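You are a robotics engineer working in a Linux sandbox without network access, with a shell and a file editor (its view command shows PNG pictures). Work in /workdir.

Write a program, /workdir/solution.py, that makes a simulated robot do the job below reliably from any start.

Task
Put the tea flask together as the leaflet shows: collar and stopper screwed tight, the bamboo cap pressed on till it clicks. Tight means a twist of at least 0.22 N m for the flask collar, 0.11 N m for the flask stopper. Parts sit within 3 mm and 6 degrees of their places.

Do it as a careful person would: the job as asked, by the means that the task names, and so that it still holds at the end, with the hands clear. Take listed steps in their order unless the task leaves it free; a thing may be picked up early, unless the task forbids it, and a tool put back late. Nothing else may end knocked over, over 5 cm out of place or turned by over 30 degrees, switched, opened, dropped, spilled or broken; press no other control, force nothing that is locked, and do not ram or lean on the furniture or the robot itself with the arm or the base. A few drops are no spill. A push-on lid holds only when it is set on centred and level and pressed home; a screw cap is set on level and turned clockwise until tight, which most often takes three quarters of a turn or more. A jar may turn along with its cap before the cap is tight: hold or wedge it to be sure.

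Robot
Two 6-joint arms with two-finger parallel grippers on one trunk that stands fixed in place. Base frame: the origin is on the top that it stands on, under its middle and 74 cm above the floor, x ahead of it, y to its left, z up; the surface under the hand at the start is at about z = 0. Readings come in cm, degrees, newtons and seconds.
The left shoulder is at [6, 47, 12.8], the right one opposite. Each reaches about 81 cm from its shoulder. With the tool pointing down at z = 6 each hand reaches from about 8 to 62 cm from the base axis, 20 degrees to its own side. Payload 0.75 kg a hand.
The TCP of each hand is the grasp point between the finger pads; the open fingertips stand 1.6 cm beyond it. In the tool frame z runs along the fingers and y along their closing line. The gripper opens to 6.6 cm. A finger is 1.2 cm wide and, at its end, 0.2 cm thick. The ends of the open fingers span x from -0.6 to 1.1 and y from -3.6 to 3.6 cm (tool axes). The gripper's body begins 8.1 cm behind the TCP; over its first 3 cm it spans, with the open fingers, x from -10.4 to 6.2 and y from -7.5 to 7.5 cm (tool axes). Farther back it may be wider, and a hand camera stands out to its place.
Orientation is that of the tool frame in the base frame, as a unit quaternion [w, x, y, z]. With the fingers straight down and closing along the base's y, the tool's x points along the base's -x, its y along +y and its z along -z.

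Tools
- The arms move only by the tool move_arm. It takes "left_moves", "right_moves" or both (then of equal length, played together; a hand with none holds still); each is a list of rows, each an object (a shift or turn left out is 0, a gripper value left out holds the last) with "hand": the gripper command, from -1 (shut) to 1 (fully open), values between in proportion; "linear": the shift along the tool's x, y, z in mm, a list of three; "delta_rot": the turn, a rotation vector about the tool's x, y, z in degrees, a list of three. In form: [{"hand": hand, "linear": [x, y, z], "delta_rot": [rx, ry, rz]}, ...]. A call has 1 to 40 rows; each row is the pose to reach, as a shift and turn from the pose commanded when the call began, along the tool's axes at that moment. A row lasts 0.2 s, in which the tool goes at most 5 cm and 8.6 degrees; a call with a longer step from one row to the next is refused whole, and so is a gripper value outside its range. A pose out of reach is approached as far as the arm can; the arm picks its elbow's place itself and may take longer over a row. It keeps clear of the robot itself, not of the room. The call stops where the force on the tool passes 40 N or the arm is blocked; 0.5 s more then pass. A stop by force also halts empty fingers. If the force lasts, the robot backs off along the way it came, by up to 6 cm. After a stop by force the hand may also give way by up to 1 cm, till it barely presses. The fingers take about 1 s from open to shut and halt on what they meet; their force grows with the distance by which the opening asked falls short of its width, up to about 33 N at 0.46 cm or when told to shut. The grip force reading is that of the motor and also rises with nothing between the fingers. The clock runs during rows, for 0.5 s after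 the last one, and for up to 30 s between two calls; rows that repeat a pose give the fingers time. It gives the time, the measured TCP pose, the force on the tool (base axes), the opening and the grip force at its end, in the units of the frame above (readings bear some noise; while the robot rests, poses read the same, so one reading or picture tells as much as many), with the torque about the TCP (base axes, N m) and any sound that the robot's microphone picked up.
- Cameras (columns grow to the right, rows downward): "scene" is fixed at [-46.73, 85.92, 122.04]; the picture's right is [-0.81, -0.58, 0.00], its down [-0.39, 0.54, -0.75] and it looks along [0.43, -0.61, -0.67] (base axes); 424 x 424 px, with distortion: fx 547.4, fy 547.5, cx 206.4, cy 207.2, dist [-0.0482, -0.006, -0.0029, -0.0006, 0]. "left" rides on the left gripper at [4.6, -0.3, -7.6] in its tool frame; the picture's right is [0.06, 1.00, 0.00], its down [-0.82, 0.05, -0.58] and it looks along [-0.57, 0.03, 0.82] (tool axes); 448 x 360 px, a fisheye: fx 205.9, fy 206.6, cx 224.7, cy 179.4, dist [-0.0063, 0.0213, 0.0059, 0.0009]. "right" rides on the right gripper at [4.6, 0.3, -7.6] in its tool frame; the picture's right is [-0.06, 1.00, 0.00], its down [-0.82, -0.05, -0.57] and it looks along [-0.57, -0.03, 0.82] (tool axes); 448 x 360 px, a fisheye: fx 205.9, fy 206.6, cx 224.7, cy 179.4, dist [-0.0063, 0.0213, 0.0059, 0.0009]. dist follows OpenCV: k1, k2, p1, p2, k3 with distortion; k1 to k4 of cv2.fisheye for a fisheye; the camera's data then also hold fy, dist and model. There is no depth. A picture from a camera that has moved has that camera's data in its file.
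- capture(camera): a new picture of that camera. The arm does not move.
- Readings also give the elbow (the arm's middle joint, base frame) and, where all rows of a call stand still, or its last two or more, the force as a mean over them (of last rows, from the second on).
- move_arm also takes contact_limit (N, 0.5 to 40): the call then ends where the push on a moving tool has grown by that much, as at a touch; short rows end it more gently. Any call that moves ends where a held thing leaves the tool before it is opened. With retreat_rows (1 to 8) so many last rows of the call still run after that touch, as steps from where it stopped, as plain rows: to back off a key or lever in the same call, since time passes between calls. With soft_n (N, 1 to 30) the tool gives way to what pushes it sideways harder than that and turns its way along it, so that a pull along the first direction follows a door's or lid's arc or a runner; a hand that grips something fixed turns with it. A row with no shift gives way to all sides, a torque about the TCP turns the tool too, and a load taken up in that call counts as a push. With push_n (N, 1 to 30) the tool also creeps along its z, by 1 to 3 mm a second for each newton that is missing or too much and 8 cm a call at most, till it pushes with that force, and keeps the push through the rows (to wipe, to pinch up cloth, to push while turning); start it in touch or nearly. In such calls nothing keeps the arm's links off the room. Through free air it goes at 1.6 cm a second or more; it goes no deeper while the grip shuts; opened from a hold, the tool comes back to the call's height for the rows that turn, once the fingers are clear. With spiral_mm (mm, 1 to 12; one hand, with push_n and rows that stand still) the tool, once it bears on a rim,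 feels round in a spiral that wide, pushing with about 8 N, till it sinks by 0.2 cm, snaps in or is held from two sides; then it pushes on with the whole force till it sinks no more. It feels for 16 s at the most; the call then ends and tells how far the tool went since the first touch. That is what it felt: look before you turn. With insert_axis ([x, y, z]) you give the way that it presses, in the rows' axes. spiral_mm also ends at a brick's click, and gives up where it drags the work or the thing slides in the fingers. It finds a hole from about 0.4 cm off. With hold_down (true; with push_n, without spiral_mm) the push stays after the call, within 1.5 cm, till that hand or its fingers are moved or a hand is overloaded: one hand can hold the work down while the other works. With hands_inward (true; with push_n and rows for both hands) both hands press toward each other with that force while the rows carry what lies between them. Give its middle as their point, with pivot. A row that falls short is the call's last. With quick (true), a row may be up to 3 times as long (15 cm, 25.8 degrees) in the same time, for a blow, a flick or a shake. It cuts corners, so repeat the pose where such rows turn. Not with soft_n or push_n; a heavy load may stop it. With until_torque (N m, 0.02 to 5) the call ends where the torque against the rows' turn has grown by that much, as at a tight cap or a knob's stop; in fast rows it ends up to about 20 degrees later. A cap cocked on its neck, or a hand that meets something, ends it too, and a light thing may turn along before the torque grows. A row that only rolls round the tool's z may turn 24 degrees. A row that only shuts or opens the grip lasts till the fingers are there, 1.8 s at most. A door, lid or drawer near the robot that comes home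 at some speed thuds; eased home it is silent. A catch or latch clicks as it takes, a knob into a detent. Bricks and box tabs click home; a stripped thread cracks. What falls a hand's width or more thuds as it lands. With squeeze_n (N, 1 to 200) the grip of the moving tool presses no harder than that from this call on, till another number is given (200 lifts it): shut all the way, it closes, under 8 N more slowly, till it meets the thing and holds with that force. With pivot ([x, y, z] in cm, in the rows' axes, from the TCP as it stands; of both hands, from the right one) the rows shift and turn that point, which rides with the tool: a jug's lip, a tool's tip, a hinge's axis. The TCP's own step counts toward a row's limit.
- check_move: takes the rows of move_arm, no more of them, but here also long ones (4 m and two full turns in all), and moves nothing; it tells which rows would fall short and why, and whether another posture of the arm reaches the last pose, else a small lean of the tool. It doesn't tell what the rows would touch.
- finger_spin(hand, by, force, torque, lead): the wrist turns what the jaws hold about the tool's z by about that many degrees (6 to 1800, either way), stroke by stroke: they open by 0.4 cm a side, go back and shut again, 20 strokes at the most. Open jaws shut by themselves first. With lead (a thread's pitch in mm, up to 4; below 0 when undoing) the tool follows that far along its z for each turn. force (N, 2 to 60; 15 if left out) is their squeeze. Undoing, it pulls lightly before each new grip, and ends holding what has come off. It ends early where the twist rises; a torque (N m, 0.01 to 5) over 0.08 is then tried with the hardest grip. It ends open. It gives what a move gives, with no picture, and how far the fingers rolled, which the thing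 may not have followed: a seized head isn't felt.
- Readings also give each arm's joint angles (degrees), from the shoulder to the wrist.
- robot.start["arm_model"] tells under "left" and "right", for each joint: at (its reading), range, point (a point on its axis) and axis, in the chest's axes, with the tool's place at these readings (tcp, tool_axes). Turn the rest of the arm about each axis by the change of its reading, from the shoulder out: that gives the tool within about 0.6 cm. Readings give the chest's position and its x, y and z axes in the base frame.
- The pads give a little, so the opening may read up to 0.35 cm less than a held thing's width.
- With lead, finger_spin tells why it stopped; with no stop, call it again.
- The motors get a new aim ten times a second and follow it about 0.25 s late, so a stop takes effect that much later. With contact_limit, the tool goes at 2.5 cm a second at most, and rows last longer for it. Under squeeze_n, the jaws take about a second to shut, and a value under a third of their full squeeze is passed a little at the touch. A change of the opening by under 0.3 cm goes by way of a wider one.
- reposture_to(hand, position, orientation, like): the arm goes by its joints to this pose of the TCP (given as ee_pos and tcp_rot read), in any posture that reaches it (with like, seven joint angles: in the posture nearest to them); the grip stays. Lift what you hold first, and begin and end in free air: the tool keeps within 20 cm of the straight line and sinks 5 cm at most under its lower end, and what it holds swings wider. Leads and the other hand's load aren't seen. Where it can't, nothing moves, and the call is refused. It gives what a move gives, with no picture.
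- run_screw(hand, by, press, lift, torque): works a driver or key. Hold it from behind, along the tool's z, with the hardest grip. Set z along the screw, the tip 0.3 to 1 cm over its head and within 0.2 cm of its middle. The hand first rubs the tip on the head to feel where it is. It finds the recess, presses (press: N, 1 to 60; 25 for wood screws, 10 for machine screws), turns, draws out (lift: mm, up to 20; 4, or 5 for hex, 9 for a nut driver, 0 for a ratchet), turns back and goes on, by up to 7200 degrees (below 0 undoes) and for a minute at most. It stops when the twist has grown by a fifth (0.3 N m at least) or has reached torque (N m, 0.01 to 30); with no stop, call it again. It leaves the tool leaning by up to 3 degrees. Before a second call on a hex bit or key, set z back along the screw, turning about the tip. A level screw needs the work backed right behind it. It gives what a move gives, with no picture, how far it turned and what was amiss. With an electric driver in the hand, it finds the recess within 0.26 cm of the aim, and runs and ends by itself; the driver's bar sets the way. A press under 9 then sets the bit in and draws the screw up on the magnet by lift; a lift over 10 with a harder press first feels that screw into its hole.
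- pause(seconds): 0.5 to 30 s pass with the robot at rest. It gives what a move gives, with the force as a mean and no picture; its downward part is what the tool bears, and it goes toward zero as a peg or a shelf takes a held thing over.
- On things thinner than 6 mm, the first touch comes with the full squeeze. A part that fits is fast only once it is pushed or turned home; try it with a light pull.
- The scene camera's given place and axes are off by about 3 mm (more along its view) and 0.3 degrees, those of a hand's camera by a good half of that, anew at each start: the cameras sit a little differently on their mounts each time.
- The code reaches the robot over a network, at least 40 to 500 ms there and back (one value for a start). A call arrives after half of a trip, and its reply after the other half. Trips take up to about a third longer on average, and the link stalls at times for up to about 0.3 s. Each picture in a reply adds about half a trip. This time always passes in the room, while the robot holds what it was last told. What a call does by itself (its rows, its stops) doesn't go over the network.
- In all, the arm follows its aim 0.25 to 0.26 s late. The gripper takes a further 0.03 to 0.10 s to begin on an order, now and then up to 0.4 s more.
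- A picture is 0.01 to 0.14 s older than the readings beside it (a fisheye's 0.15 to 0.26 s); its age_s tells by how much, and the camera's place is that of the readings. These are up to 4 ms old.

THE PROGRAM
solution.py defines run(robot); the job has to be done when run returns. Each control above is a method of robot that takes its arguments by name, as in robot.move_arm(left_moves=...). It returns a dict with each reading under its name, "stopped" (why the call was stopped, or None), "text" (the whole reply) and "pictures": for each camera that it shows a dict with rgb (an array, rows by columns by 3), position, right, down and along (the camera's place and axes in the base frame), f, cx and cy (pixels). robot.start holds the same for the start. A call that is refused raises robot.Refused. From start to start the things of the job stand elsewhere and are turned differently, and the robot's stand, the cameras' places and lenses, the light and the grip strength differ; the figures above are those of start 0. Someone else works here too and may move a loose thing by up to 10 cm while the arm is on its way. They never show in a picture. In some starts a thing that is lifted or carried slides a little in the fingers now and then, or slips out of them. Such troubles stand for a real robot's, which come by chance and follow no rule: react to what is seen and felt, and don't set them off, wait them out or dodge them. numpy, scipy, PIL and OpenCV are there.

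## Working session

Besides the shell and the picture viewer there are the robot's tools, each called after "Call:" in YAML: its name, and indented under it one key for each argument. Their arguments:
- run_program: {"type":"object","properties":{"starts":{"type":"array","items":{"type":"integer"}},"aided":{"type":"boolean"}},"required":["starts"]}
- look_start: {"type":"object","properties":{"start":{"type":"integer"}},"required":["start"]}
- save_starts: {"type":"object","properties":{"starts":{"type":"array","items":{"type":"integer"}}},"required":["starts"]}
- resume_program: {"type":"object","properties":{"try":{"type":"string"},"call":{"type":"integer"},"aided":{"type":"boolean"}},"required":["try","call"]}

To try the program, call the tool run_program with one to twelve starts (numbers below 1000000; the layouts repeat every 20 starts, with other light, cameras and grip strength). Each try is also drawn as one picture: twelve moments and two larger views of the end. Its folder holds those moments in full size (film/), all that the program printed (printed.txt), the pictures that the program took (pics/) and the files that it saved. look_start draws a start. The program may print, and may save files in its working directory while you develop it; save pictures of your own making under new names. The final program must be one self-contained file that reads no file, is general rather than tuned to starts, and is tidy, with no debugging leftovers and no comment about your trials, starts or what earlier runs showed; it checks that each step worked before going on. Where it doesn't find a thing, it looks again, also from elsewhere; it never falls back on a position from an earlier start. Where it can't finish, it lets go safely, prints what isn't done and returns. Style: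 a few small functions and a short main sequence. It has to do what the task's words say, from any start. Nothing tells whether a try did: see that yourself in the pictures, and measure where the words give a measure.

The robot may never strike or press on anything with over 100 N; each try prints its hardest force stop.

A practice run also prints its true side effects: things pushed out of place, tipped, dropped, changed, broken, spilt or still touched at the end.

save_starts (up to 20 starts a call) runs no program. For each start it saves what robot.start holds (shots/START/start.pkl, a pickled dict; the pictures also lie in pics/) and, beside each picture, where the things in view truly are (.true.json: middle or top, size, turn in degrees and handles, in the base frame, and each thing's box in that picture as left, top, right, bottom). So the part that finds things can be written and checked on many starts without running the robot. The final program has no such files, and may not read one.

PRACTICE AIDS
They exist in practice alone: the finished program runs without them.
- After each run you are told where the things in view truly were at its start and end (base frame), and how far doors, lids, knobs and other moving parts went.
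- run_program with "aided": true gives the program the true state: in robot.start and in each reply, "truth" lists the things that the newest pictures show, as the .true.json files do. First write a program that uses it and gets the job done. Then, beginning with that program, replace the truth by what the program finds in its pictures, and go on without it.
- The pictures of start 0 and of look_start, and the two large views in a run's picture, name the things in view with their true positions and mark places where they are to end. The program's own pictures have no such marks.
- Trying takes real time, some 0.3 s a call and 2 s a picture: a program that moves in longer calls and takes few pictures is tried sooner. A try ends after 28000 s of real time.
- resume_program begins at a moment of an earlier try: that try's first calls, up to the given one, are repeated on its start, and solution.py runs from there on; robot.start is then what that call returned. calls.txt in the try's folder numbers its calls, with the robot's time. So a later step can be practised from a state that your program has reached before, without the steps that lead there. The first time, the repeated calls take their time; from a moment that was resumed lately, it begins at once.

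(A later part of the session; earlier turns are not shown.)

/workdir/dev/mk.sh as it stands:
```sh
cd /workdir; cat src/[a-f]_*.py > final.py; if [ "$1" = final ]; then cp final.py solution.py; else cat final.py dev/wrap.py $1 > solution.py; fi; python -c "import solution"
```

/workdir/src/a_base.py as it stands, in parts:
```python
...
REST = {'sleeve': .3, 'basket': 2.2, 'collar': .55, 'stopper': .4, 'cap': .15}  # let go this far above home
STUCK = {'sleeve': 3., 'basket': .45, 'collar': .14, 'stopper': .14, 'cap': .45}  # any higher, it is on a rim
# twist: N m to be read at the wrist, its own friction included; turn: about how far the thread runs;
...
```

```bash
cd /workdir && cat src/b_see.py src/c_world.py src/d_arm.py src/e_room.py
```

```text
# ---------------------------------------------------------------- pictures

class View:
    """A hand camera's picture, with the arm's readings and a likeness map for each colour."""

    def __init__(self, arm, picture):
        self.side, self.axes, self.lens = arm.side, arm.axes, picture
        self.camera = camera_pose(picture)
        self.rgb = cv2.GaussianBlur(picture['rgb'].astype(np.float32), (0, 0), .7)
        self.open = self.unmasked(inv(self.camera) @ arm.read, arm.width / 2)
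        red, green, blue = np.moveaxis(np.log(self.rgb + 12), -1, 0)
        light, warm, lush = (red + green + blue) / 3, red - blue, green - (red + blue) / 2
        bluish = self.open & (light > 4.3) & (abs(lush) < .1)
        bluish &= warm <= np.percentile(warm[bluish], 50)
        light, warm, lush = (c - np.median(c[bluish]) for c in (light, warm, lush))
        plain = ramp(abs(lush), .13, .08)
        self.light, self.warm = light, warm
        self.like = {
            'table': ramp(warm, .17, .1) * ramp(abs(lush), .07, .04) * ramp(light, -1., -.7),
            'flask': ramp(warm, .08, .16) * ramp(warm, .5, .4) * ramp(light, -.3, -.15) * plain,
            'sleeve': ramp(lush, .1, .2),
            'basket': ramp(warm, .06, .14) * ramp(warm, .55, .45) * ramp(light, -.4, -.2) * plain,
            'collar': ramp(light, -.2, -.4) * ramp(warm + .1 * ramp(light, -.7, -1.), .04, .1) * plain,
            'stopper': ramp(lush, -.1, -.2) * ramp(warm, .45, .7),
            'cap': ramp(warm, .3, .42) * ramp(light, -.6, -.35) * ramp(lush, -.06, -.02),
            'hollow': ramp(light, -.25, -.55),
        }

    def project(self, points):
        """Pixels of points that are given in the camera's frame."""
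        lens, off_axis = self.lens, np.hypot(points[..., 0], points[..., 1]) + 1e-9
        angle = np.arctan2(off_axis, points[..., 2])
        bent = angle * np.polyval([*lens['dist'][3::-1], 1], angle * angle) / off_axis
        return points[..., :2] * bent[..., None] * (lens['f'], lens['fy']) + (lens['cx'], lens['cy'])

    def unmasked(self, tool, gap):
        """The pixels that lie within the lens's circle and clear of the fingers."""
        mask = np.zeros(self.rgb.shape[:2], np.uint8)
        cv2.circle(mask, (int(self.lens['cx']), int(self.lens['cy'])), 222, 1, -1)
        for sign in (1, -1):
            finger = np.array([(-3, -.2, -6), (-1.6, -.2, -2), (-.6, -.2, 1.6), (1.3, -.2, 1.8),
                               (1.9, 1.5, -2), (2.6, 4, -5), (2.6, 9, -7), (-3, 9, -8)])
            finger = (finger + (0, gap, 0)) * (1, sign, 1)
            cv2.fillPoly(mask, [self.project(apply(tool, finger)).astype(np.int32)], 0)
        mask[:3] = mask[290:] = 0
        return mask > 0

    def sample(self, image, pixels):
        """The image's values at these pixels; NaN where the picture shows nothing."""
        pixels = pixels.astype(np.float32)
        image = np.where(self.open, image, np.nan).astype(np.float32)
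        return cv2.remap(image, pixels[..., 0], pixels[..., 1], cv2.INTER_LINEAR, borderValue=np.nan)


def match_scores(view, camera, name, places, lift):
    """How well the part, upright at each of the places, explains the picture; how much table is round it."""
    low_r, low_z, top_r, top_z = PARTS[name].hull
    spokes = circle(15)[:, :2]
    near = (camera[:2, 3] - places) @ spokes.T > low_r
    hull_r, hull_z = np.where(near, low_r, top_r), np.where(near, low_z, top_z)

    def ring(image, r, z):
        points = np.empty(near.shape + (3,))
        points[..., :2] = places[:, None] + np.asarray(r)[..., None] * spokes
        points[..., 2] = z + lift
        return view.sample(image, view.project(apply(inv(camera), points)))

    def mean(values):
        return np.nan_to_num(values, nan=.25).mean(1)

    like = view.like[name]
    inside, outside = ring(like, hull_r - .35, hull_z), ring(like, hull_r + .5, hull_z)
    score = mean(inside * (1 - outside))
    if name == 'flask':
        rim = ring(view.warm, 2.05, 11.9) - ring(view.warm, 3., 11.9)
        score = .6 * score * mean(ring(like, 1.2, top_z)) + .4 * mean(ramp(rim, .02, .08))
    elif name == 'basket':
        score = mean(inside * (1 - .6 * outside)) * mean(ring(view.like['hollow'], 1.1, top_z))
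    elif name != 'sleeve':
        score *= mean(ring(like, top_r - .8, top_z))
    elif lift:
        facing = ring(like, low_r, .8) * ring(like, low_r, top_z - .6) * (1 - outside) * near
        score = np.nansum(facing * (1 - .5 * ring(like, low_r, top_z + 1)), 1) / np.maximum(near.sum(1), 6)
    return score, mean(ring(view.like['table'], hull_r + 1., hull_z))


def search(view, camera, name, centre, span, lift=0.):
    """Score and place of the part's best match within span of centre."""
    for step in (.6, .2):
        places = centre + lattice((-span, span, step), (-span, span, step))
        score, table = match_scores(view, camera, name, places, lift)
        if not lift:
            score *= ramp(table, .1, .6)
        best = score > score.max() - .03
        best &= norm(places - places[score.argmax()], axis=1) < 1
        centre, span = places[best].mean(0), .8
    return score.max(), centre


def hidden(points, eye, tubes, margin=.03):
    """Which points the tubes hide from the eye; all in the part's frame."""
    rays = eye - points
    rise = np.where(abs(rays[:, 2]) < 1e-9, 1e-9, rays[:, 2])
    closest = -(points * rays)[:, :2].sum(1) / ((rays[:, :2] ** 2).sum(1) + 1e-12)
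    result = np.zeros(len(points), bool)
    for inner, outer, bottom, top in tubes:
        ends = (np.array([[bottom + margin], [top - margin]]) - points[:, 2]) / rise
        enter, leave = np.clip(np.sort(ends, 0), 0, 1)
        at_enter, at_leave, least = (norm((points + t[:, None] * rays)[:, :2], axis=1)
                                     for t in (enter, leave, np.clip(closest, enter, leave)))
        result |= (leave > enter) & (least < outer - margin) & (np.maximum(at_enter, at_leave) > inner + margin)
    return result


def outline(name, eye):
    """Points of the part's outline as seen from the eye, and the outline's direction at each."""
    tubes, spokes, up = PARTS[name].tubes, circle(7.5), np.array([0., 0., 1.])
    if name in ('flask', 'basket'):
        inner, outer, _, top = tubes[1]
        rings = [(outer, top, 1), (inner, top, -1)] + [(tubes[0][1], tubes[0][3], 1)] * (name == 'flask')
        return (np.vstack([r * spokes + z * up for r, z, _ in rings]),
                np.vstack([np.cross(up, spokes) * sign for _, _, sign in rings]) * np.sign(eye[2] - top))
    points, tangents = [], []
    for _, outer, bottom, top in tubes:
        points += [outer * spokes + z * up for z in (bottom, top)]
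        tangents += [np.cross(up, spokes)] * 2
        if norm(eye[:2]) > outer:
            for sign in (1, -1):
                angle = np.arctan2(eye[1], eye[0]) + sign * np.arccos(outer / norm(eye[:2]))
                levels = np.arange(bottom + .3, top - .2, .4)[:, None]
                points.append(outer * np.array([np.cos(angle), np.sin(angle), 0]) + levels * up)
                tangents.append(np.ones_like(levels) * up)
    points, tangents = np.vstack(points), np.vstack(tangents)
    rays = points - eye
    across = np.cross(rays, tangents)
    across *= .06 / (norm(across, axis=1, keepdims=True) + 1e-9)
    solid = [(0,) + tube[1:] for tube in tubes]
    one, other = (hidden(points + sign * across + 3 * rays, eye, solid, 0) for sign in (1, -1))
    return points[one != other], (tangents * np.where(one, -1, 1)[:, None])[one != other]


def normals_of(view, points, tangents):
    along = view.project(points + .01 * tangents) - view.project(points)
    return along[:, ::-1] * (-1, 1) / (norm(along, axis=1, keepdims=True) + 1e-12)


def edge_support(view, name, points, tangents, shifts):
    """For each shift of an outline, how well each of its points lies on an edge of the part."""
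    pixels, normals = view.project(points + shifts[:, None]), normals_of(view, points, tangents)
    image = view.rgb @ np.float32(PARTS[name].contrast)
    return ramp(view.sample(image, pixels - 1.3 * normals) - view.sample(image, pixels + 1.3 * normals), 2, 12)


def find_edges(view, name, points, tangents, reach):
    """Looks across the outline for the part's edge: its pixels, their normals, and which were found."""
    pixels, normals = view.project(points), normals_of(view, points, tangents)
    steps = np.arange(-reach - 1, reach + 1.01, .25)
    image = view.rgb @ np.float32(PARTS[name].contrast)
    values = view.sample(image, pixels[:, None] + steps[:, None] * normals[:, None])
    drop = np.nan_to_num(ndimage.gaussian_filter1d(values[:, :-4] - values[:, 4:], 1.5), nan=1e3)
    steps, middle = steps[3:-3], drop[:, 1:-1]
    peak = (middle > drop[:, :-2]) & (middle > drop[:, 2:]) & (middle > 3) & (middle < 500)
    best = np.argmax(peak * np.sqrt(abs(middle)) * np.exp(-.5 * (steps / reach) ** 2), 1)
    before, at, after = (drop[np.arange(len(best)), best + i] for i in range(3))
    offsets = steps[best] + .125 * np.clip((before - after) / (before - 2 * at + after - 1e-9), -1, 1)
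    return pixels + offsets[:, None] * normals, normals, peak.any(1) & (drop.max(1) < 500)


# ---------------------------------------------------------------- what is where

class World:
    """A Kalman filter over the arms' joint offsets, the cameras' mounts and the parts' poses."""
    STANDING = (3, 3, .02, .05, .05, 1e-3)  # spreads along and about x, y and z
    HELD = (.2, .2, .3, 2, 2, 1e-3)
    PLAY = (.05, .05, .05, .12, .12, .12)  # of the camera, from picture to picture

    def __init__(self, arms):
        self.arms, self.frames = arms, {}
        names = ['play', *arms, *(side + ' mount' for side in arms), *PARTS]
        self.slot = {name: slice(6 * i, 6 * i + 6) for i, name in enumerate(names)}
        self.state, self.cover = np.zeros(6 * len(names)), np.eye(6 * len(names))
        self.reset('play', self.PLAY)
        for side in arms:
            self.reset(side, [2.] * 6)
            self.reset(side + ' mount', [.18] * 6)

    def reset(self, name, spread):
        slot = self.slot[name]
        self.state[slot] = self.cover[slot] = self.cover[:, slot] = 0
        self.cover[slot, slot] = np.diag(np.square(spread))

    def loosen(self, name, spread):
        self.cover[self.slot[name], self.slot[name]] += np.diag(np.square(spread))

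    def put(self, name, carrier, where, spread):
        """Notes a part's pose on its carrier: the table, the flask, or a hand."""
        self.frames[name] = carrier, where
        self.reset(name, spread)

    def stand(self, name, place):
        self.put(name, 'table', pose([*place[:2], 0]), self.STANDING)

    def on(self, carrier):
        return [name for name, frame in self.frames.items() if frame[0] == carrier]

    def nudge(self, name, state):
        return pose(*state[self.slot[name]].reshape(2, 3))

    def locate(self, name, state=None):
        """True pose of a part or of a hand's tool."""
        state = self.state if state is None else state
        if name in self.arms:
            return slack(self.arms[name].axes, state[self.slot[name]]) @ self.arms[name].read
        if name == 'table':
            return np.eye(4)
        carrier, where = self.frames[name]
        return self.locate(carrier, state) @ where @ self.nudge(name, state)

    def place(self, name):
        return self.locate(name)[:2, 3]

    def lift(self, name):
        """Height of a part's bottom over that of its carrier."""
        return self.frames[name][1][2, 3]

    def top(self, name):
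        return max(self.lift(part) + height(part) for part in [name, *self.on(name)])

    def nearer_arm(self, name):
        return 'left' if self.place(name)[1] > 0 else 'right'

    def camera(self, view, state=None):
        """True pose of the camera that took this picture."""
        state = self.state if state is None else state
        return (slack(view.axes, state[self.slot[view.side]]) @ view.camera
                @ self.nudge(view.side + ' mount', state) @ self.nudge('play', state))

    def solve(self, view, marks, prior, tolerance):
        """One robust Gauss-Newton step towards the marks; returns the state's covariance after it."""
        def misses(state):
            to_camera = inv(self.camera(view, state))
            return np.concatenate([
                ((view.project(apply(to_camera @ self.locate(name, state), points)) - pixels) * normals).sum(1) / blur
                for name, points, pixels, normals, blur in marks])
        miss = misses(self.state)
        slope = np.array([misses(self.state + step) - miss for step in 1e-3 * np.eye(len(prior))]) * 1e3
        weighted = slope / (1 + (miss / tolerance) ** 2)
        cover = inv(inv(self.cover) + weighted @ slope.T)
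        self.state = prior + cover @ weighted @ (slope.T @ (self.state - prior) - miss)
        return cover

    def outlines(self, view, names, offset=(0, 0, 0)):
        """What is in sight of these parts' outlines, were they offset: in the part's and the camera's frame."""
        camera = self.camera(view)
        poses = {name: pose(offset if name in names else (0, 0, 0)) @ self.locate(name) for name in self.frames}
        for name in names:
            points, tangents = outline(name, apply(inv(poses[name]), camera[:3, 3]))
            seen = np.ones(len(points), bool)
            for other in self.frames.keys() - {name, 'flask'}:
                into, tubes = inv(poses[other]), PARTS[other].tubes
                seen &= ~hidden(apply(into @ poses[name], points), apply(into, camera[:3, 3]), tubes, -.08)
            if seen.sum() > 8:
                to_camera = inv(camera) @ poses[name]
                yield name, points[seen], apply(to_camera, points[seen]), tangents[seen] @ to_camera[:3, :3].T

    def align(self, view, names, offset, shifts):
        """The share of these parts' outlines that lies on edges at the best of the shifts, and that shift."""
        in_camera = shifts @ self.camera(view)[:3, :3]
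        supports = [edge_support(view, name, points, tangents, in_camera)
                    for name, _, points, tangents in self.outlines(view, names, offset)]
        support = np.hstack([np.zeros((len(shifts), 1)), *supports])
        share = np.nansum(support, 1) / np.maximum(np.isfinite(support).sum(1), .6 * support.shape[1])
        return share.max(), offset + shifts[share >= .97 * share.max()].mean(0)

    def edge_marks(self, view, names, reach):
        """Pairs the parts' outlines with the edges that lie within reach of them."""
        marks = []
        for name, own, points, tangents in self.outlines(view, names):
            scale = view.lens['f'] / norm(points, axis=1).mean()
            pixels, normals, found = find_edges(view, name, points, tangents, 1 + reach * scale)
            if found.sum() > 8:
                marks.append((name, own[found], pixels[found], normals[found], .5 + .04 * scale))
        return marks

    def refine(self, view, sightings):
< truncated 10 characters >"Takes a picture in: roughly by where things were sighted, then by their edges and those of the load."""
        names = [part for name in sightings for part in (name, *self.on(name))] + self.on(view.side)
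        self.loosen(view.side, [.04] * 6)
        prior, cover, marks = self.state.copy(), self.cover, []
        for name, place in sightings.items():
            middle = np.array([[0, 0, PARTS[name].hull[3] / 2]] * 2)
            seen = apply(self.locate(name), middle) + [*(place - self.place(name)), 0]
            marks.append((name, middle, view.project(apply(inv(self.camera(view)), seen)), np.eye(2), 1.5))
        for tolerance in (30, 5, 2) if marks else ():
            self.solve(view, marks, prior, tolerance)
        for reach in (.3, .2, .12, .12):
            marks = self.edge_marks(view, names, reach)
            if marks:
                cover = self.solve(view, marks, prior, 5 * reach)
        self.cover = cover
        self.reset('play', self.PLAY)


# ---------------------------------------------------------------- arms

def heading(side, place):
    """Direction from a shoulder to a place."""
    x, y = np.asarray(place[:2]) - SHOULDER[side][:2]
    return np.degrees(np.arctan2(y, x))


def stretch(side, place):
    return norm(np.asarray(place)[..., :2] - SHOULDER[side][:2], axis=-1)


def tool_pose(side, place, z, roll, pitch=0):
    """Fingers down (pitch 0) or level (pitch 90), turned by roll from the arm's heading."""
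    return pose([*place[:2], z], (0, 0, heading(side, place) + roll)) @ pose(turn=(0, 180 - pitch, 0))


def roll_of(side, tool):
    yaw = np.degrees(np.arctan2(-tool[0, 1], tool[1, 1]))
    return (yaw - heading(side, tool[:3, 3]) + 180) % 360 - 180


def raised(where, by):
    return pose((0, 0, by)) @ where


def within_reach(side, tool, reach=59.6):
    """The pose, drawn toward the shoulder as far as the arm's length demands."""
    wrist = apply(tool, np.array([0, 0, -20.])) - SHOULDER[side]
    keep = min(1, np.sqrt(max(reach ** 2 - wrist[2] ** 2, 100)) / norm(wrist[:2]))
    return pose([*(wrist[:2] * (keep - 1)), 0]) @ tool


def line(side, start, end, step):
    """Poses from start to end; a hand that points down turns the way that its wrist allows."""
    yaws = [heading(side, tool[:3, 3]) + roll_of(side, tool) for tool in (start, end)]
    spin = np.array([0, 0, (yaws[0] - yaws[1]) * (start[2, 2] < -.7)])
    rest, shift = turn_of(inv(start @ pose(turn=spin)) @ end), end[:3, 3] - start[:3, 3]
    count = int(max(norm(shift) / step, (norm(spin) + norm(rest)) / 8)) + 1
    return [pose(shift * f) @ start @ pose(turn=spin * f) @ pose(turn=rest * f)
            for f in np.arange(1, count + 1) / count]


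class Arm:
    """One arm: its readings, the pose it was last told, and moves to true poses."""

    def __init__(self, robot, side):
        self.robot, self.side, self.world = robot, side, None
        self.lag, self.load, self.heard = np.zeros(6), None, ''
        self.update(robot.start)
        self.command = self.read

    def update(self, reply):
        self.read = pose(reply[self.side + '_ee_pos'])
        self.read[:3, :3] = Rotation.from_quat(np.roll(reply[self.side + '_tcp_rot'], -1)).as_matrix()
        self.axes = joint_axes(self.robot.start['arm_model'][self.side], reply[self.side + '_joint angles'])
        self.width = reply[self.side + '_gripper_width']
        self.push = reply[self.side + '_force'][2]
        self.twist = reply[self.side + '_wrist_torque'][2]

    def note(self, reply):
        """Takes in the reply to a move of this arm; the other one creeps meanwhile."""
        for arm in self.world.arms.values():
            arm.update(reply)
        self.heard += str(reply.get('heard') or '')
        if reply.get('stopped') or any('out of reach' in key for key in reply):
            self.command = self.read
        if self.load and (self.width < PARTS[self.load].width - 1.5 or 'left the tool' in reply['text']):
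            name, self.load = self.load, None
            raise Trouble(f'the {name} left the fingers')
        if reply.get('stopped'):
            raise Trouble(reply['stopped'])

    @property
    def tool(self):
        return self.world.locate(self.side)

    @property
    def level(self):
        return self.read[2, 2] > -.7

    def view(self):
        return View(self, self.robot.capture(camera=self.side)['pictures'][self.side])

    def send(self, commands, **row):
        for first in range(0, len(commands), 40):
            batch = commands[first:first + 40]
            steps = [inv(self.command) @ command for command in batch]
            rows = [dict(row, linear=(10 * step[:3, 3]).round(3).tolist(), delta_rot=turn_of(step).round(3).tolist())
                    for step in steps]
            reply = self.robot.move_arm(**{self.side + '_moves': rows})
            self.command = batch[-1]
            self.note(reply)

    def aim(self, goal):
        """The command that brings the tool to this true pose."""
        command = self.read @ inv(self.tool) @ goal
        command[:3, :3] = pose(turn=self.lag[3:])[:3, :3] @ command[:3, :3]
        return within_reach(self.side, pose(self.lag[:3]) @ command)

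    def go(self, *goals, step=3.):
        commands = [self.command]
        for goal in goals:
            commands += line(self.side, commands[-1], self.aim(goal), min(step, 2) if self.load else step)
        self.send(commands[1:] + commands[-1:])

    def miss(self, goal):
        return np.r_[goal[:3, 3] - self.tool[:3, 3], turn_of(goal @ inv(self.tool))]

    def learn(self, miss):
        self.lag = np.clip(self.lag + miss, -np.array([2, 2, 3, 4, 4, 4]), [2, 2, 3, 4, 4, 4])

    def settle(self, goal, within=.1):
        """Comes down on the goal, always by the same way so that the joints' friction repeats itself.
        It gives up where the hand bears on something, as when its load has slid down."""
        aside = pose(turn=(0, 0, heading(self.side, goal[:3, 3])))[:3, 1] * .8
        for _ in range(5):
            self.go(pose(aside) @ raised(goal, 2.2), raised(goal, 1.2), goal, step=1.)
            miss = self.miss(goal)
            if self.push > BEARING or max(norm(miss[:2]), abs(miss[2]) / 3, norm(miss[3:]) / 10) < within:
                return
            self.learn(miss)

    def lower(self, goal, press=7.):
        """Sinks to the goal, or till it bears on something with press newtons; returns what is left."""
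        free, first = min(self.push, BEARING / 2), -self.miss(goal)[2]
        left = first
        while left > .12:
            step = min(left, 1.5 if 2.2 < left < first - 2 else .6)
            miss = self.miss(goal)
            target = pose([*np.clip(miss[:2], -.15, .15), -step]) @ self.command
            target[:3, :3] = pose(turn=np.clip(.6 * miss[3:], -.4, .4))[:3, :3] @ target[:3, :3]
            self.send(line(self.side, self.command, within_reach(self.side, target), .5))
            stalled, left = left + self.miss(goal)[2] < step / 2, -self.miss(goal)[2]
            if self.push - free > press * (1 if stalled else 2):
                break
        return left

    def rise(self, z):
        """Goes straight up, with allowance for the sag of a lifting arm."""
        if self.tool[2, 3] < z:
            self.go(raised(self.tool, z + 1 - self.tool[2, 3]), step=1.5)

    def spin(self, angle):
        """Rolls about the tool's z; above zero is clockwise for a hand that points down."""
        count = int(abs(angle) / 20) + 1
        self.send([self.command @ pose(turn=(0, 0, angle * (i + 1) / count)) for i in range(count)])

    def grip(self, shut):
        self.load = None
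        self.send([self.command], hand=-1 if shut else 1)

    def reposture(self, goal):
        """Goes by the joints, as is needed between pointing down and level."""
        goal, level = within_reach(self.side, goal), goal[2, 2] > -.7
        roll = 0 if level else roll_of(self.side, goal) * (1 if self.side == 'left' else -1)
        like = [abs(heading(self.side, goal[:3, 3])), -10, 0, 130 if level else 100, 0, -45 if level else 90, roll]
        orientation = np.roll(Rotation.from_matrix(goal[:3, :3]).as_quat(), 1)
        reply = self.robot.reposture_to(hand=self.side, position=goal[:3, 3].tolist(),
                                        orientation=orientation.tolist(), like=[float(q) for q in like])
        self.command, self.lag = goal, np.zeros(6)
        self.note(reply)


# ---------------------------------------------------------------- free room

def hand_points():
    """Points on the open gripper and its wrist, in the tool frame."""
    fingers = [(x * (.7 + .15 * back), y * (3.6 + .45 * back), 1.6 - back)
               for back in range(0, 9, 2) for x in (-1, 1) for y in (-1, 1)]
    rail = [(x, y, z) for x in (-2.5, 2.5) for y in np.linspace(-7.5, 7.5, 7) for z in (-8.1, -11)]
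    camera = [(6.2, y, z) for y in (-1.8, 1.8) for z in (-6.5, -9, -11)]
    bracket = [(x, y, z) for x in (-5, -7.7, -10.4) for y in (-2.3, 2.3) for z in (-9.4, -13.5)]
    wrist = [(x, y, z) for x in (-3.5, 3.5) for y in (-3, 3) for z in (-14, -18, -22)]
    return np.array(fingers + rail + camera + bracket + wrist)


class Room:
    """Distance to the things round the job. What never shows as table is an obstacle, higher the wider it is."""
    CORNER, HAND = np.array([-15., -60., 0.]), hand_points()

    def __init__(self, world, views):
        self.world = world
        points = self.CORNER + lattice((0, 89, 1), (0, 120, 1), (0, 0, 1)).reshape(90, 121, 3)
        free = np.any([view.sample(view.like['table'], view.project(apply(inv(world.camera(view)), points))) > .5
                       for view in views], 0)
        for name in world.frames:
            free |= norm(points[..., :2] - world.place(name), axis=2) < radius(name) + 2
        blocked = ndimage.binary_opening(~free, np.ones((2, 2)))
        tops = np.clip(4 * ndimage.distance_transform_edt(blocked), 7.5, 27) * blocked
        solid = np.arange(40) < tops[..., None]
        self.distance = ndimage.distance_transform_edt(~solid) - ndimage.distance_transform_edt(solid) - .5

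    def clear(self, points, ignore):
        """Least distance of the points from the obstacles and from the parts that are not ignored."""
        least = ndimage.map_coordinates(self.distance, (points - self.CORNER).T, order=1, mode='nearest').min()
        for name in set(self.world.on('table')) - set(ignore):
            beside = norm(points[:, :2] - self.world.place(name), axis=1) - radius(name)
            least = min(least, np.maximum(beside, points[:, 2] - self.world.top(name)).min())
        return least

    def for_hand(self, tools, ignore, load=()):
        """Least clearance of a hand, and of the points of its load, over these poses."""
        points = np.vstack([self.HAND, *load])
        return self.clear(np.vstack([apply(tool, points) for tool in tools]), ignore)

    def grip_roll(self, side, place, z, ignore, liked=WORK_ROLL):
        """Clearance and roll of the best way to have the fingers down at this place."""
        options = [(min(self.for_hand([tool_pose(side, place, z, roll)], ignore), 2.5), roll)
                   for roll in range(-160, 161, 16)]
        return max(options, key=lambda option: option[0] - abs(option[1] - liked) / 1000)

    def hold_pose(self, side, place, ignore):
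        """Clearance and pose of the best way to hold a flask at this place from the side."""
        options = []
        for roll in (0, 12, -12, 24, -24):
            tool = tool_pose(side, place, HOLD_Z, roll, 90)
            way = [tool @ pose((0, 0, -back)) for back in (0, 3.5, 7)]
            options.append((min(self.for_hand(way, ignore), 2) - abs(roll) / 100, tool))
        return max(options, key=itemgetter(0))

    def for_work(self, place, todo):
        """Least clearance that these steps would have with the flask at this place."""
        margins = [norm(place - self.world.place(name)) - 7 for name in self.world.on('table') if name != 'flask']
        for index, name in enumerate(todo):
            side, gone = self.world.nearer_arm(name), ['flask'] + todo[:index + 1]
            margins += [53.5 - stretch(side, place), stretch(side, place) - 22]
            if min(margins) > -1:
                margins.append(self.grip_roll(side, place, PARTS[name].home + PARTS[name].grip, gone)[0])
                if name in THREADS:
                    margins += [self.hold_pose(OTHER[side], place, gone)[0], stretch(OTHER[side], place) - 43,
                                60 - stretch(OTHER[side], place), norm(place) - 15]
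        return min(margins)

    def station(self, todo):
        """Where the flask should stand for the next step and, if it can be had, for all the rest."""
        here, carrier = self.world.place('flask'), self.world.nearer_arm('flask')
        if self.for_work(here, todo[:1]) > .7 and (self.for_work(here, todo) > .7 or len(todo) < len(STEPS)):
            return here
        places = lattice((12, 35, 1.5), (-9, 9, 1.5))
        places = places[stretch(carrier, places) < 54]
        for steps in (todo, todo[:1]):
            merit = [min(self.for_work(place, steps), 1.9) - norm(place - here) / 100 for place in places]
            if max(merit) > .6:
                break
        best = places[np.argmax(merit)]
        return best if self.for_work(best, steps) > self.for_work(here, steps) + .3 else here

    def free_place(self, arm):
        """A roomy place near a hand to put its load down."""
        places = lattice((8, 38, 2), (-30, 30, 2))
        places = places[(abs(stretch(arm.side, places) - 38) < 12) & (places[:, 1] * SHOULDER[arm.side][1] > 0)]
        return max(places, key=lambda place: min(self.clear(np.array([[*place, 1.]]), ()), 9)
                   - norm(place - arm.tool[:2, 3]) / 20)

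    def route(self, arm, place, roll):
        """The lowest clear way for a hand and its load to a place."""
        start, side = arm.tool, arm.side
        bottom = self.world.locate(arm.load)[:3, 3]
        rim = apply(inv(start), bottom + radius(arm.load) * circle(30))
        middle, across = (start[:2, 3] + place) / 2, np.cross([*(place - start[:2, 3]), 0], (0, 0, 1))[:2]
        for lift in (2, 5, 8, 11, 14, 17):
            z = start[2, 3] - bottom[2] + max(lift, bottom[2])
            for detour in (0, 5, -5, 10, -10):
                via = middle + detour * across / (norm(across) + 1e-6)
                ends = [raised(start, z - start[2, 3]), tool_pose(side, via, z, (roll_of(side, start) + roll) / 2),
                        tool_pose(side, place, z, roll)]
                ends = [within_reach(side, end, 58.5) for end in ends]
                way = line(side, *ends[:2], 1.5) + line(side, *ends[1:], 1.5)
                need = min(1.5, self.for_hand(ends[::2], (), [rim]) - .1) if lift > 7 else 1.5
                if self.for_hand(way, (), [rim]) > need:
                    return ends
        return [ends[0], ends[2]]
```

```bash
cd /workdir && cat dev/wrap.py; cat dev/res.py dev/left.py dev/tw.py dev/scr.py; ls runs | tail -20
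```

```text
# ======== dev wrapper ========
import pickle, time, traceback, sys
np.set_printoptions(precision=2,suppress=True,linewidth=200)
class Spy:
    def __init__(s,r):
        s.r=r; s.start=r.start; s.Refused=r.Refused; s.log=[dict(name='start',k={},r=r.start,state=r.start)]; s.T={}; s.state=r.start; s.tr(r.start); s.out=[]
    def tr(s,r):
        for t in r.get('truth') or []: s.T[t['name'].split()[-1]]=dict(t,n=len(s.log))
    def __getattr__(s,name):
        def f(**k):
            try: r=getattr(s.r,name)(**k)
            except s.Refused as e: s.log.append(dict(name=name,k=k,r={'refused':str(e)},state=s.state)); say('REFUSED',name,e); raise
            if 'left_ee_pos' in r: s.state=r
            s.log.append(dict(name=name,k=k,r=r,state=s.state)); s.tr(r)
            x={a:b for a,b in r.items() if (a in('stopped','heard') or 'reach' in a) and b}
            if x: say('!!',x)
            return r
        return f
SPY=None
def say(*a):
    t='%d %s'%(len(SPY.log)-1,' '.join(str(x) for x in a)); SPY.out.append(t)
    if getattr(SPY,'echo',0): print(t)
def tap(cls,name,after):
    f=getattr(cls,name)
    def g(s,*a,**k):
        n=len(SPY.log)
        try: r=f(s,*a,**k)
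        except Trouble as e:
            if not getattr(e,'told',0): e.told=1; say('TROUBLE in',name,e)
            raise
        after(s,r,len(SPY.log)-n,*a); return r
    setattr(cls,name,g)
def errs(w,names):
    o=[]
    for n in names:
        T=w.locate(n); c=apply(T,np.array([0,0,{'flask':6,'sleeve':2.8,'basket':2.7,'collar':1.45,'stopper':1.2,'cap':1.7}[n]])); t=SPY.T.get(n)
        tilt=np.degrees(np.arccos(min(1,T[2,2])))
        if t and t['n']==len(SPY.log): o.append('%s%s'%(n[:3],(c-t['centre']).round(2))+('' if w.frames[n][0]=='table' else 't%.1f/%s z%.2f'%(tilt,t['tilt'],T[2,3])))
        elif not SPY.T and w.frames[n][0]!='table': o.append('%s t%.1f z%.2f'%(n[:3],tilt,T[2,3]))
        elif not SPY.T: o.append('%s%s'%(n[:3],T[:2,3].round(1)))
    return ' '.join(o)
import copy
REF=[]
_f=World.refine
def _g(w,view,sg,*a,**k):
    names=[p for n in sg for p in (n,*w.on(n))]+w.on(view.side)
    o=dict(i=len(SPY.log)-1,side=view.side,pic=view.lens,arms={n:(x.axes,x.read,x.width) for n,x in w.arms.items()},axes=view.axes,names=names,a=a,pre=copy.deepcopy((w.frames,w.state,w.cover)),truth={t['name'].split()[-1]:t for t in SPY.log[-1]['r'].get('truth') or []})
    _f(w,view,sg,*a,**k); r={m[0]:len(m[1]) for m in w.edge_marks(view,names,.12)}; o['post']=copy.deepcopy((w.frames,w.state,w.cover)); REF.append(o); return r
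World.refine=_g
tap(World,'refine',lambda s,r,n,v,names,*a:say('  see',v.side[0],list(r.values()),errs(s,list(r))))
tap(World,'align',lambda s,r,n,v,names,o,sh:len(sh)>1000 and (r[0]<.6 or norm(r[1])>.45 or len(sh)>9000) and say('  inhand' if len(sh)<9000 else '  side',names,'%.2f'%r[0],r[1]))
tap(Arm,'learn',lambda s,r,n,m:say('      learn',m))
tap(Arm,'settle',lambda s,r,n,g,*a:say('  settle',s.side[0],n,g[:3,3],'miss',s.miss(g),'lag',s.lag[:3]))
tap(Arm,'lower',lambda s,r,n,g,*a:say('  lower',s.side[0],n,g[:3,3],'miss',s.miss(g),'F',SPY.state[s.side+'_force']))
tap(Arm,'grip',lambda s,r,n,g:g and say('  grip',s.side[0],s.width,s.tool[:3,3]))
tap(Arm,'spin',lambda s,r,n,a:(a in(3,) or a==19 and s.twist>.13) and say('  spin',a,'roll %.0f lag %.1f M %.2f z %.2f Fz %.0f w %.2f'%(roll_of(s.side,s.read),turn_of(inv(s.read)@s.command)[2],s.twist,s.tool[2,3],SPY.state[s.side+'_force'][2],s.width)))
tap(Room,'station',lambda s,r,n,t:say('station',t[0],r,'%.1f'%s.for_work(r,t)))
tap(Room,'route',lambda s,r,n,*a:say('  route',[x[:3,3].round(1).tolist() for x in r]))
for nm in [k for k,v in vars(Job).items() if callable(v) and k in('survey','pick','set_down','hold','set_on','bring','screw','press','check','mount','let_go','right')]:
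    tap(Job,nm,lambda s,r,n,*a,nm=nm:say(nm.upper(),[x for x in a if isinstance(x,str)],n,'calls t=%.0f'%SPY.state['time_s']))
real_run=run
def run(robot):
    global SPY
    SPY=Spy(robot); SPY.echo=getattr(robot,'__dict__',{}).get('echo',0); t=time.time()
    try: real_run(SPY)
    except Exception: say(traceback.format_exc()[-900:]); print(SPY.out[-1][-500:])
    finally:
        if not SPY.echo:
            pickle.dump((SPY.log,REF),open('log.pkl','wb')); open('trace.txt','w').write('\n'.join(SPY.out)+'\n')
            print('real %.0f'%(time.time()-t))
"""summary of a batch"""
import sys,glob,re
for d in sorted(glob.glob('/workdir/runs/%s_*'%sys.argv[1]),key=lambda d:int(d.split('start')[1])):
    T=open(d+'/trace.txt').read().split('\n'); tw=[]
    for i,l in enumerate(T):
        if ' SCREW' in l:
            m=[x for x in T[:i] if ' spin ' in x][-1]; tw.append(re.search(r'M (\S+)',m).group(1))
    ch=[re.findall(r'%s(?:\[.*?\])? ?t(\S+) z(\S+)'%l.split("'")[1][:3],T[i-1]) for i,l in enumerate(T) if ' CHECK' in l]
    print(d.split('start')[1],'twist',tw,'check',' '.join(c[0][1] if c else '?' for c in ch),'snap' if any('snap' in l for l in T) else 'NOSNAP','press' if any('PRESS' in l for l in T) else '',[l[:60] for l in T if 'TROUBLE' in l or 'REFUSED' in l or 'crack' in l or 'thud' in l or 'Traceback' in l])
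import glob,re,sys,numpy as np,collections
R=collections.defaultdict(list)
for b in sys.argv[1:]:
  for d in sorted(glob.glob('../runs/%s_*'%b)):
    try: T=open(d+'/trace.txt').read().split('\n')
    except: continue
    for a,c in zip(T,T[1:]):
        m=re.match(r"(\d+) (?:SET_ON \['(\w+)'|TROUBLE in set_on the (\w+))",c); q=re.search(r'lower .*miss \[(.*?)\] F \[(.*?)\]',a)
        if m and q:
            n=m[2] or m[3]; z=-float(q[1].split()[2])-1.5*(n in('collar','stopper','cap')); F=[float(x) for x in q[2].split(',')]
            R[n].append((round(z,2),d.split('/')[-1],round(np.hypot(*F[:2])),round(F[2])))
for n,v in R.items():
    z=np.array([x[0] for x in v]); print(n,len(z),np.percentile(z,[0,5,25,50,75,95,100]).round(2)); print('   ',sorted(v)[-7:])
import sys,glob,pickle,numpy as np
for b in sys.argv[1:]:
  for d in sorted(glob.glob(f'../runs/{b}_start*')):
    try: log,_=pickle.load(open(d+'/log.pkl','rb'))
    except Exception as e: print(d,e); continue
    seq=[]
    for i,c in enumerate(log):
        if c['name']!='move_arm' or 'left_ee_pos' not in c['r']: continue
        for side in('left','right'):
            rows=c['k'].get(side+'_moves')
            if not rows: continue
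            r=rows[-1]; w=c['r'][side+'_gripper_width']
            if np.allclose(r['linear'],0,atol=.01) and abs(r['delta_rot'][2])>1 and np.allclose(r['delta_rot'][:2],0,atol=.01) and w<6:
                seq.append((i,'col' if w>4.5 else 'sto',round(r['delta_rot'][2]),c['r'][side+'_wrist_torque'][2]))
    o=[]
    for n in('col','sto'):
        s=[x for x in seq if x[1]==n and x[2]>0]
        if not s: continue
        free=np.array([x[3] for x in s if x[2]==19])
        fine=[x[3] for x in s if x[2]==3]
        o.append('%s free med %.2f p90 %.2f | peak %.2f rise %.2f'%(n,np.median(free),np.percentile(free,90),max(x[3] for x in s),max(x[3] for x in s)-np.median(free)))
    print(d.split('/')[-1],' || '.join(o))
"""per screw: total turn and grip heights"""
import pickle,glob,re,sys,numpy as np
for b in sys.argv[1:]:
  for d in sorted(glob.glob('../runs/%s_*'%b)):
    L=pickle.load(open(d+'/log.pkl','rb'))[0]; T=open(d+'/trace.txt').read().split('\n'); out=[]
    for l in T:
        m=re.match(r"(\d+) SCREW \['(\w+)'\] (\d+)",l)
        if m:
            i,n=int(m[1]),int(m[3]); tot=[]; gz=[]; mx=[]
            for j in range(i-n+1,i+1):
                k=L[j]['k']; s='left' if 'left_moves' in k else 'right'; r=L[j]['r']
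                if s+'_moves' not in k: continue
                if k[s+'_moves'][-1].get('hand')==-1: tot.append(0); mx.append(0)
                a=k[s+'_moves'][-1]['delta_rot'][2]
                if 2.5<a<20 and r[s+'_gripper_width']<6: tot[-1]+=a; mx[-1]=max(mx[-1],r[s+'_wrist_torque'][2])
            for a,c in zip(T,T[1:]):
                g=re.match(r'(\d+)\s+grip \w \S+ \[(.*)\]',c)
                if g and i-n<int(g[1])<=i:
                    z=float(g[2].split()[2]); q=re.search(r'settle .*?\[(.*?)\] miss \[(.*?)\]',a)
                    gz.append('%.2f'%z+('(%+.2f%+.2f)'%(-float(q[2].split()[2]),z-float(q[1].split()[2])) if q else ''))
            out.append('%s %s=%.0f M%s %s'%(m[2][:3],'+'.join('%.0f'%t for t in tot),sum(tot),'/'.join('%.2f'%x for x in mx if x>.2),' '.join(gz) if m[2]=='stopper' else ''))
    print(d.split('/')[-1],' | '.join(out))
038_start18
038_start19
039_start0
039_start1
039_start11
039_start14
039_start16
039_start18
039_start7
039_start8
040_start320
041_start320
042_start0
042_start14
042_start16
042_start2
042_start4
042_start7
042_start8
042_start9
```

```bash
cd /workdir && cp -r src src_bak3 && sed -i "s/'collar': .14, 'stopper': .14/'collar': .2, 'stopper': .2/" src/a_base.py && grep -n "^STUCK" src/a_base.py && sh dev/mk.sh && tail -5 solution.py
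```

```text
36:STUCK = {'sleeve': 3., 'basket': .45, 'collar': .2, 'stopper': .2, 'cap': .45}  # any higher, it is on a rim
    except Exception: say(traceback.format_exc()[-900:]); print(SPY.out[-1][-500:])
    finally:
        if not SPY.echo:
            pickle.dump((SPY.log,REF),open('log.pkl','wb')); open('trace.txt','w').write('\n'.join(SPY.out)+'\n')
            print('real %.0f'%(time.time()-t))
```

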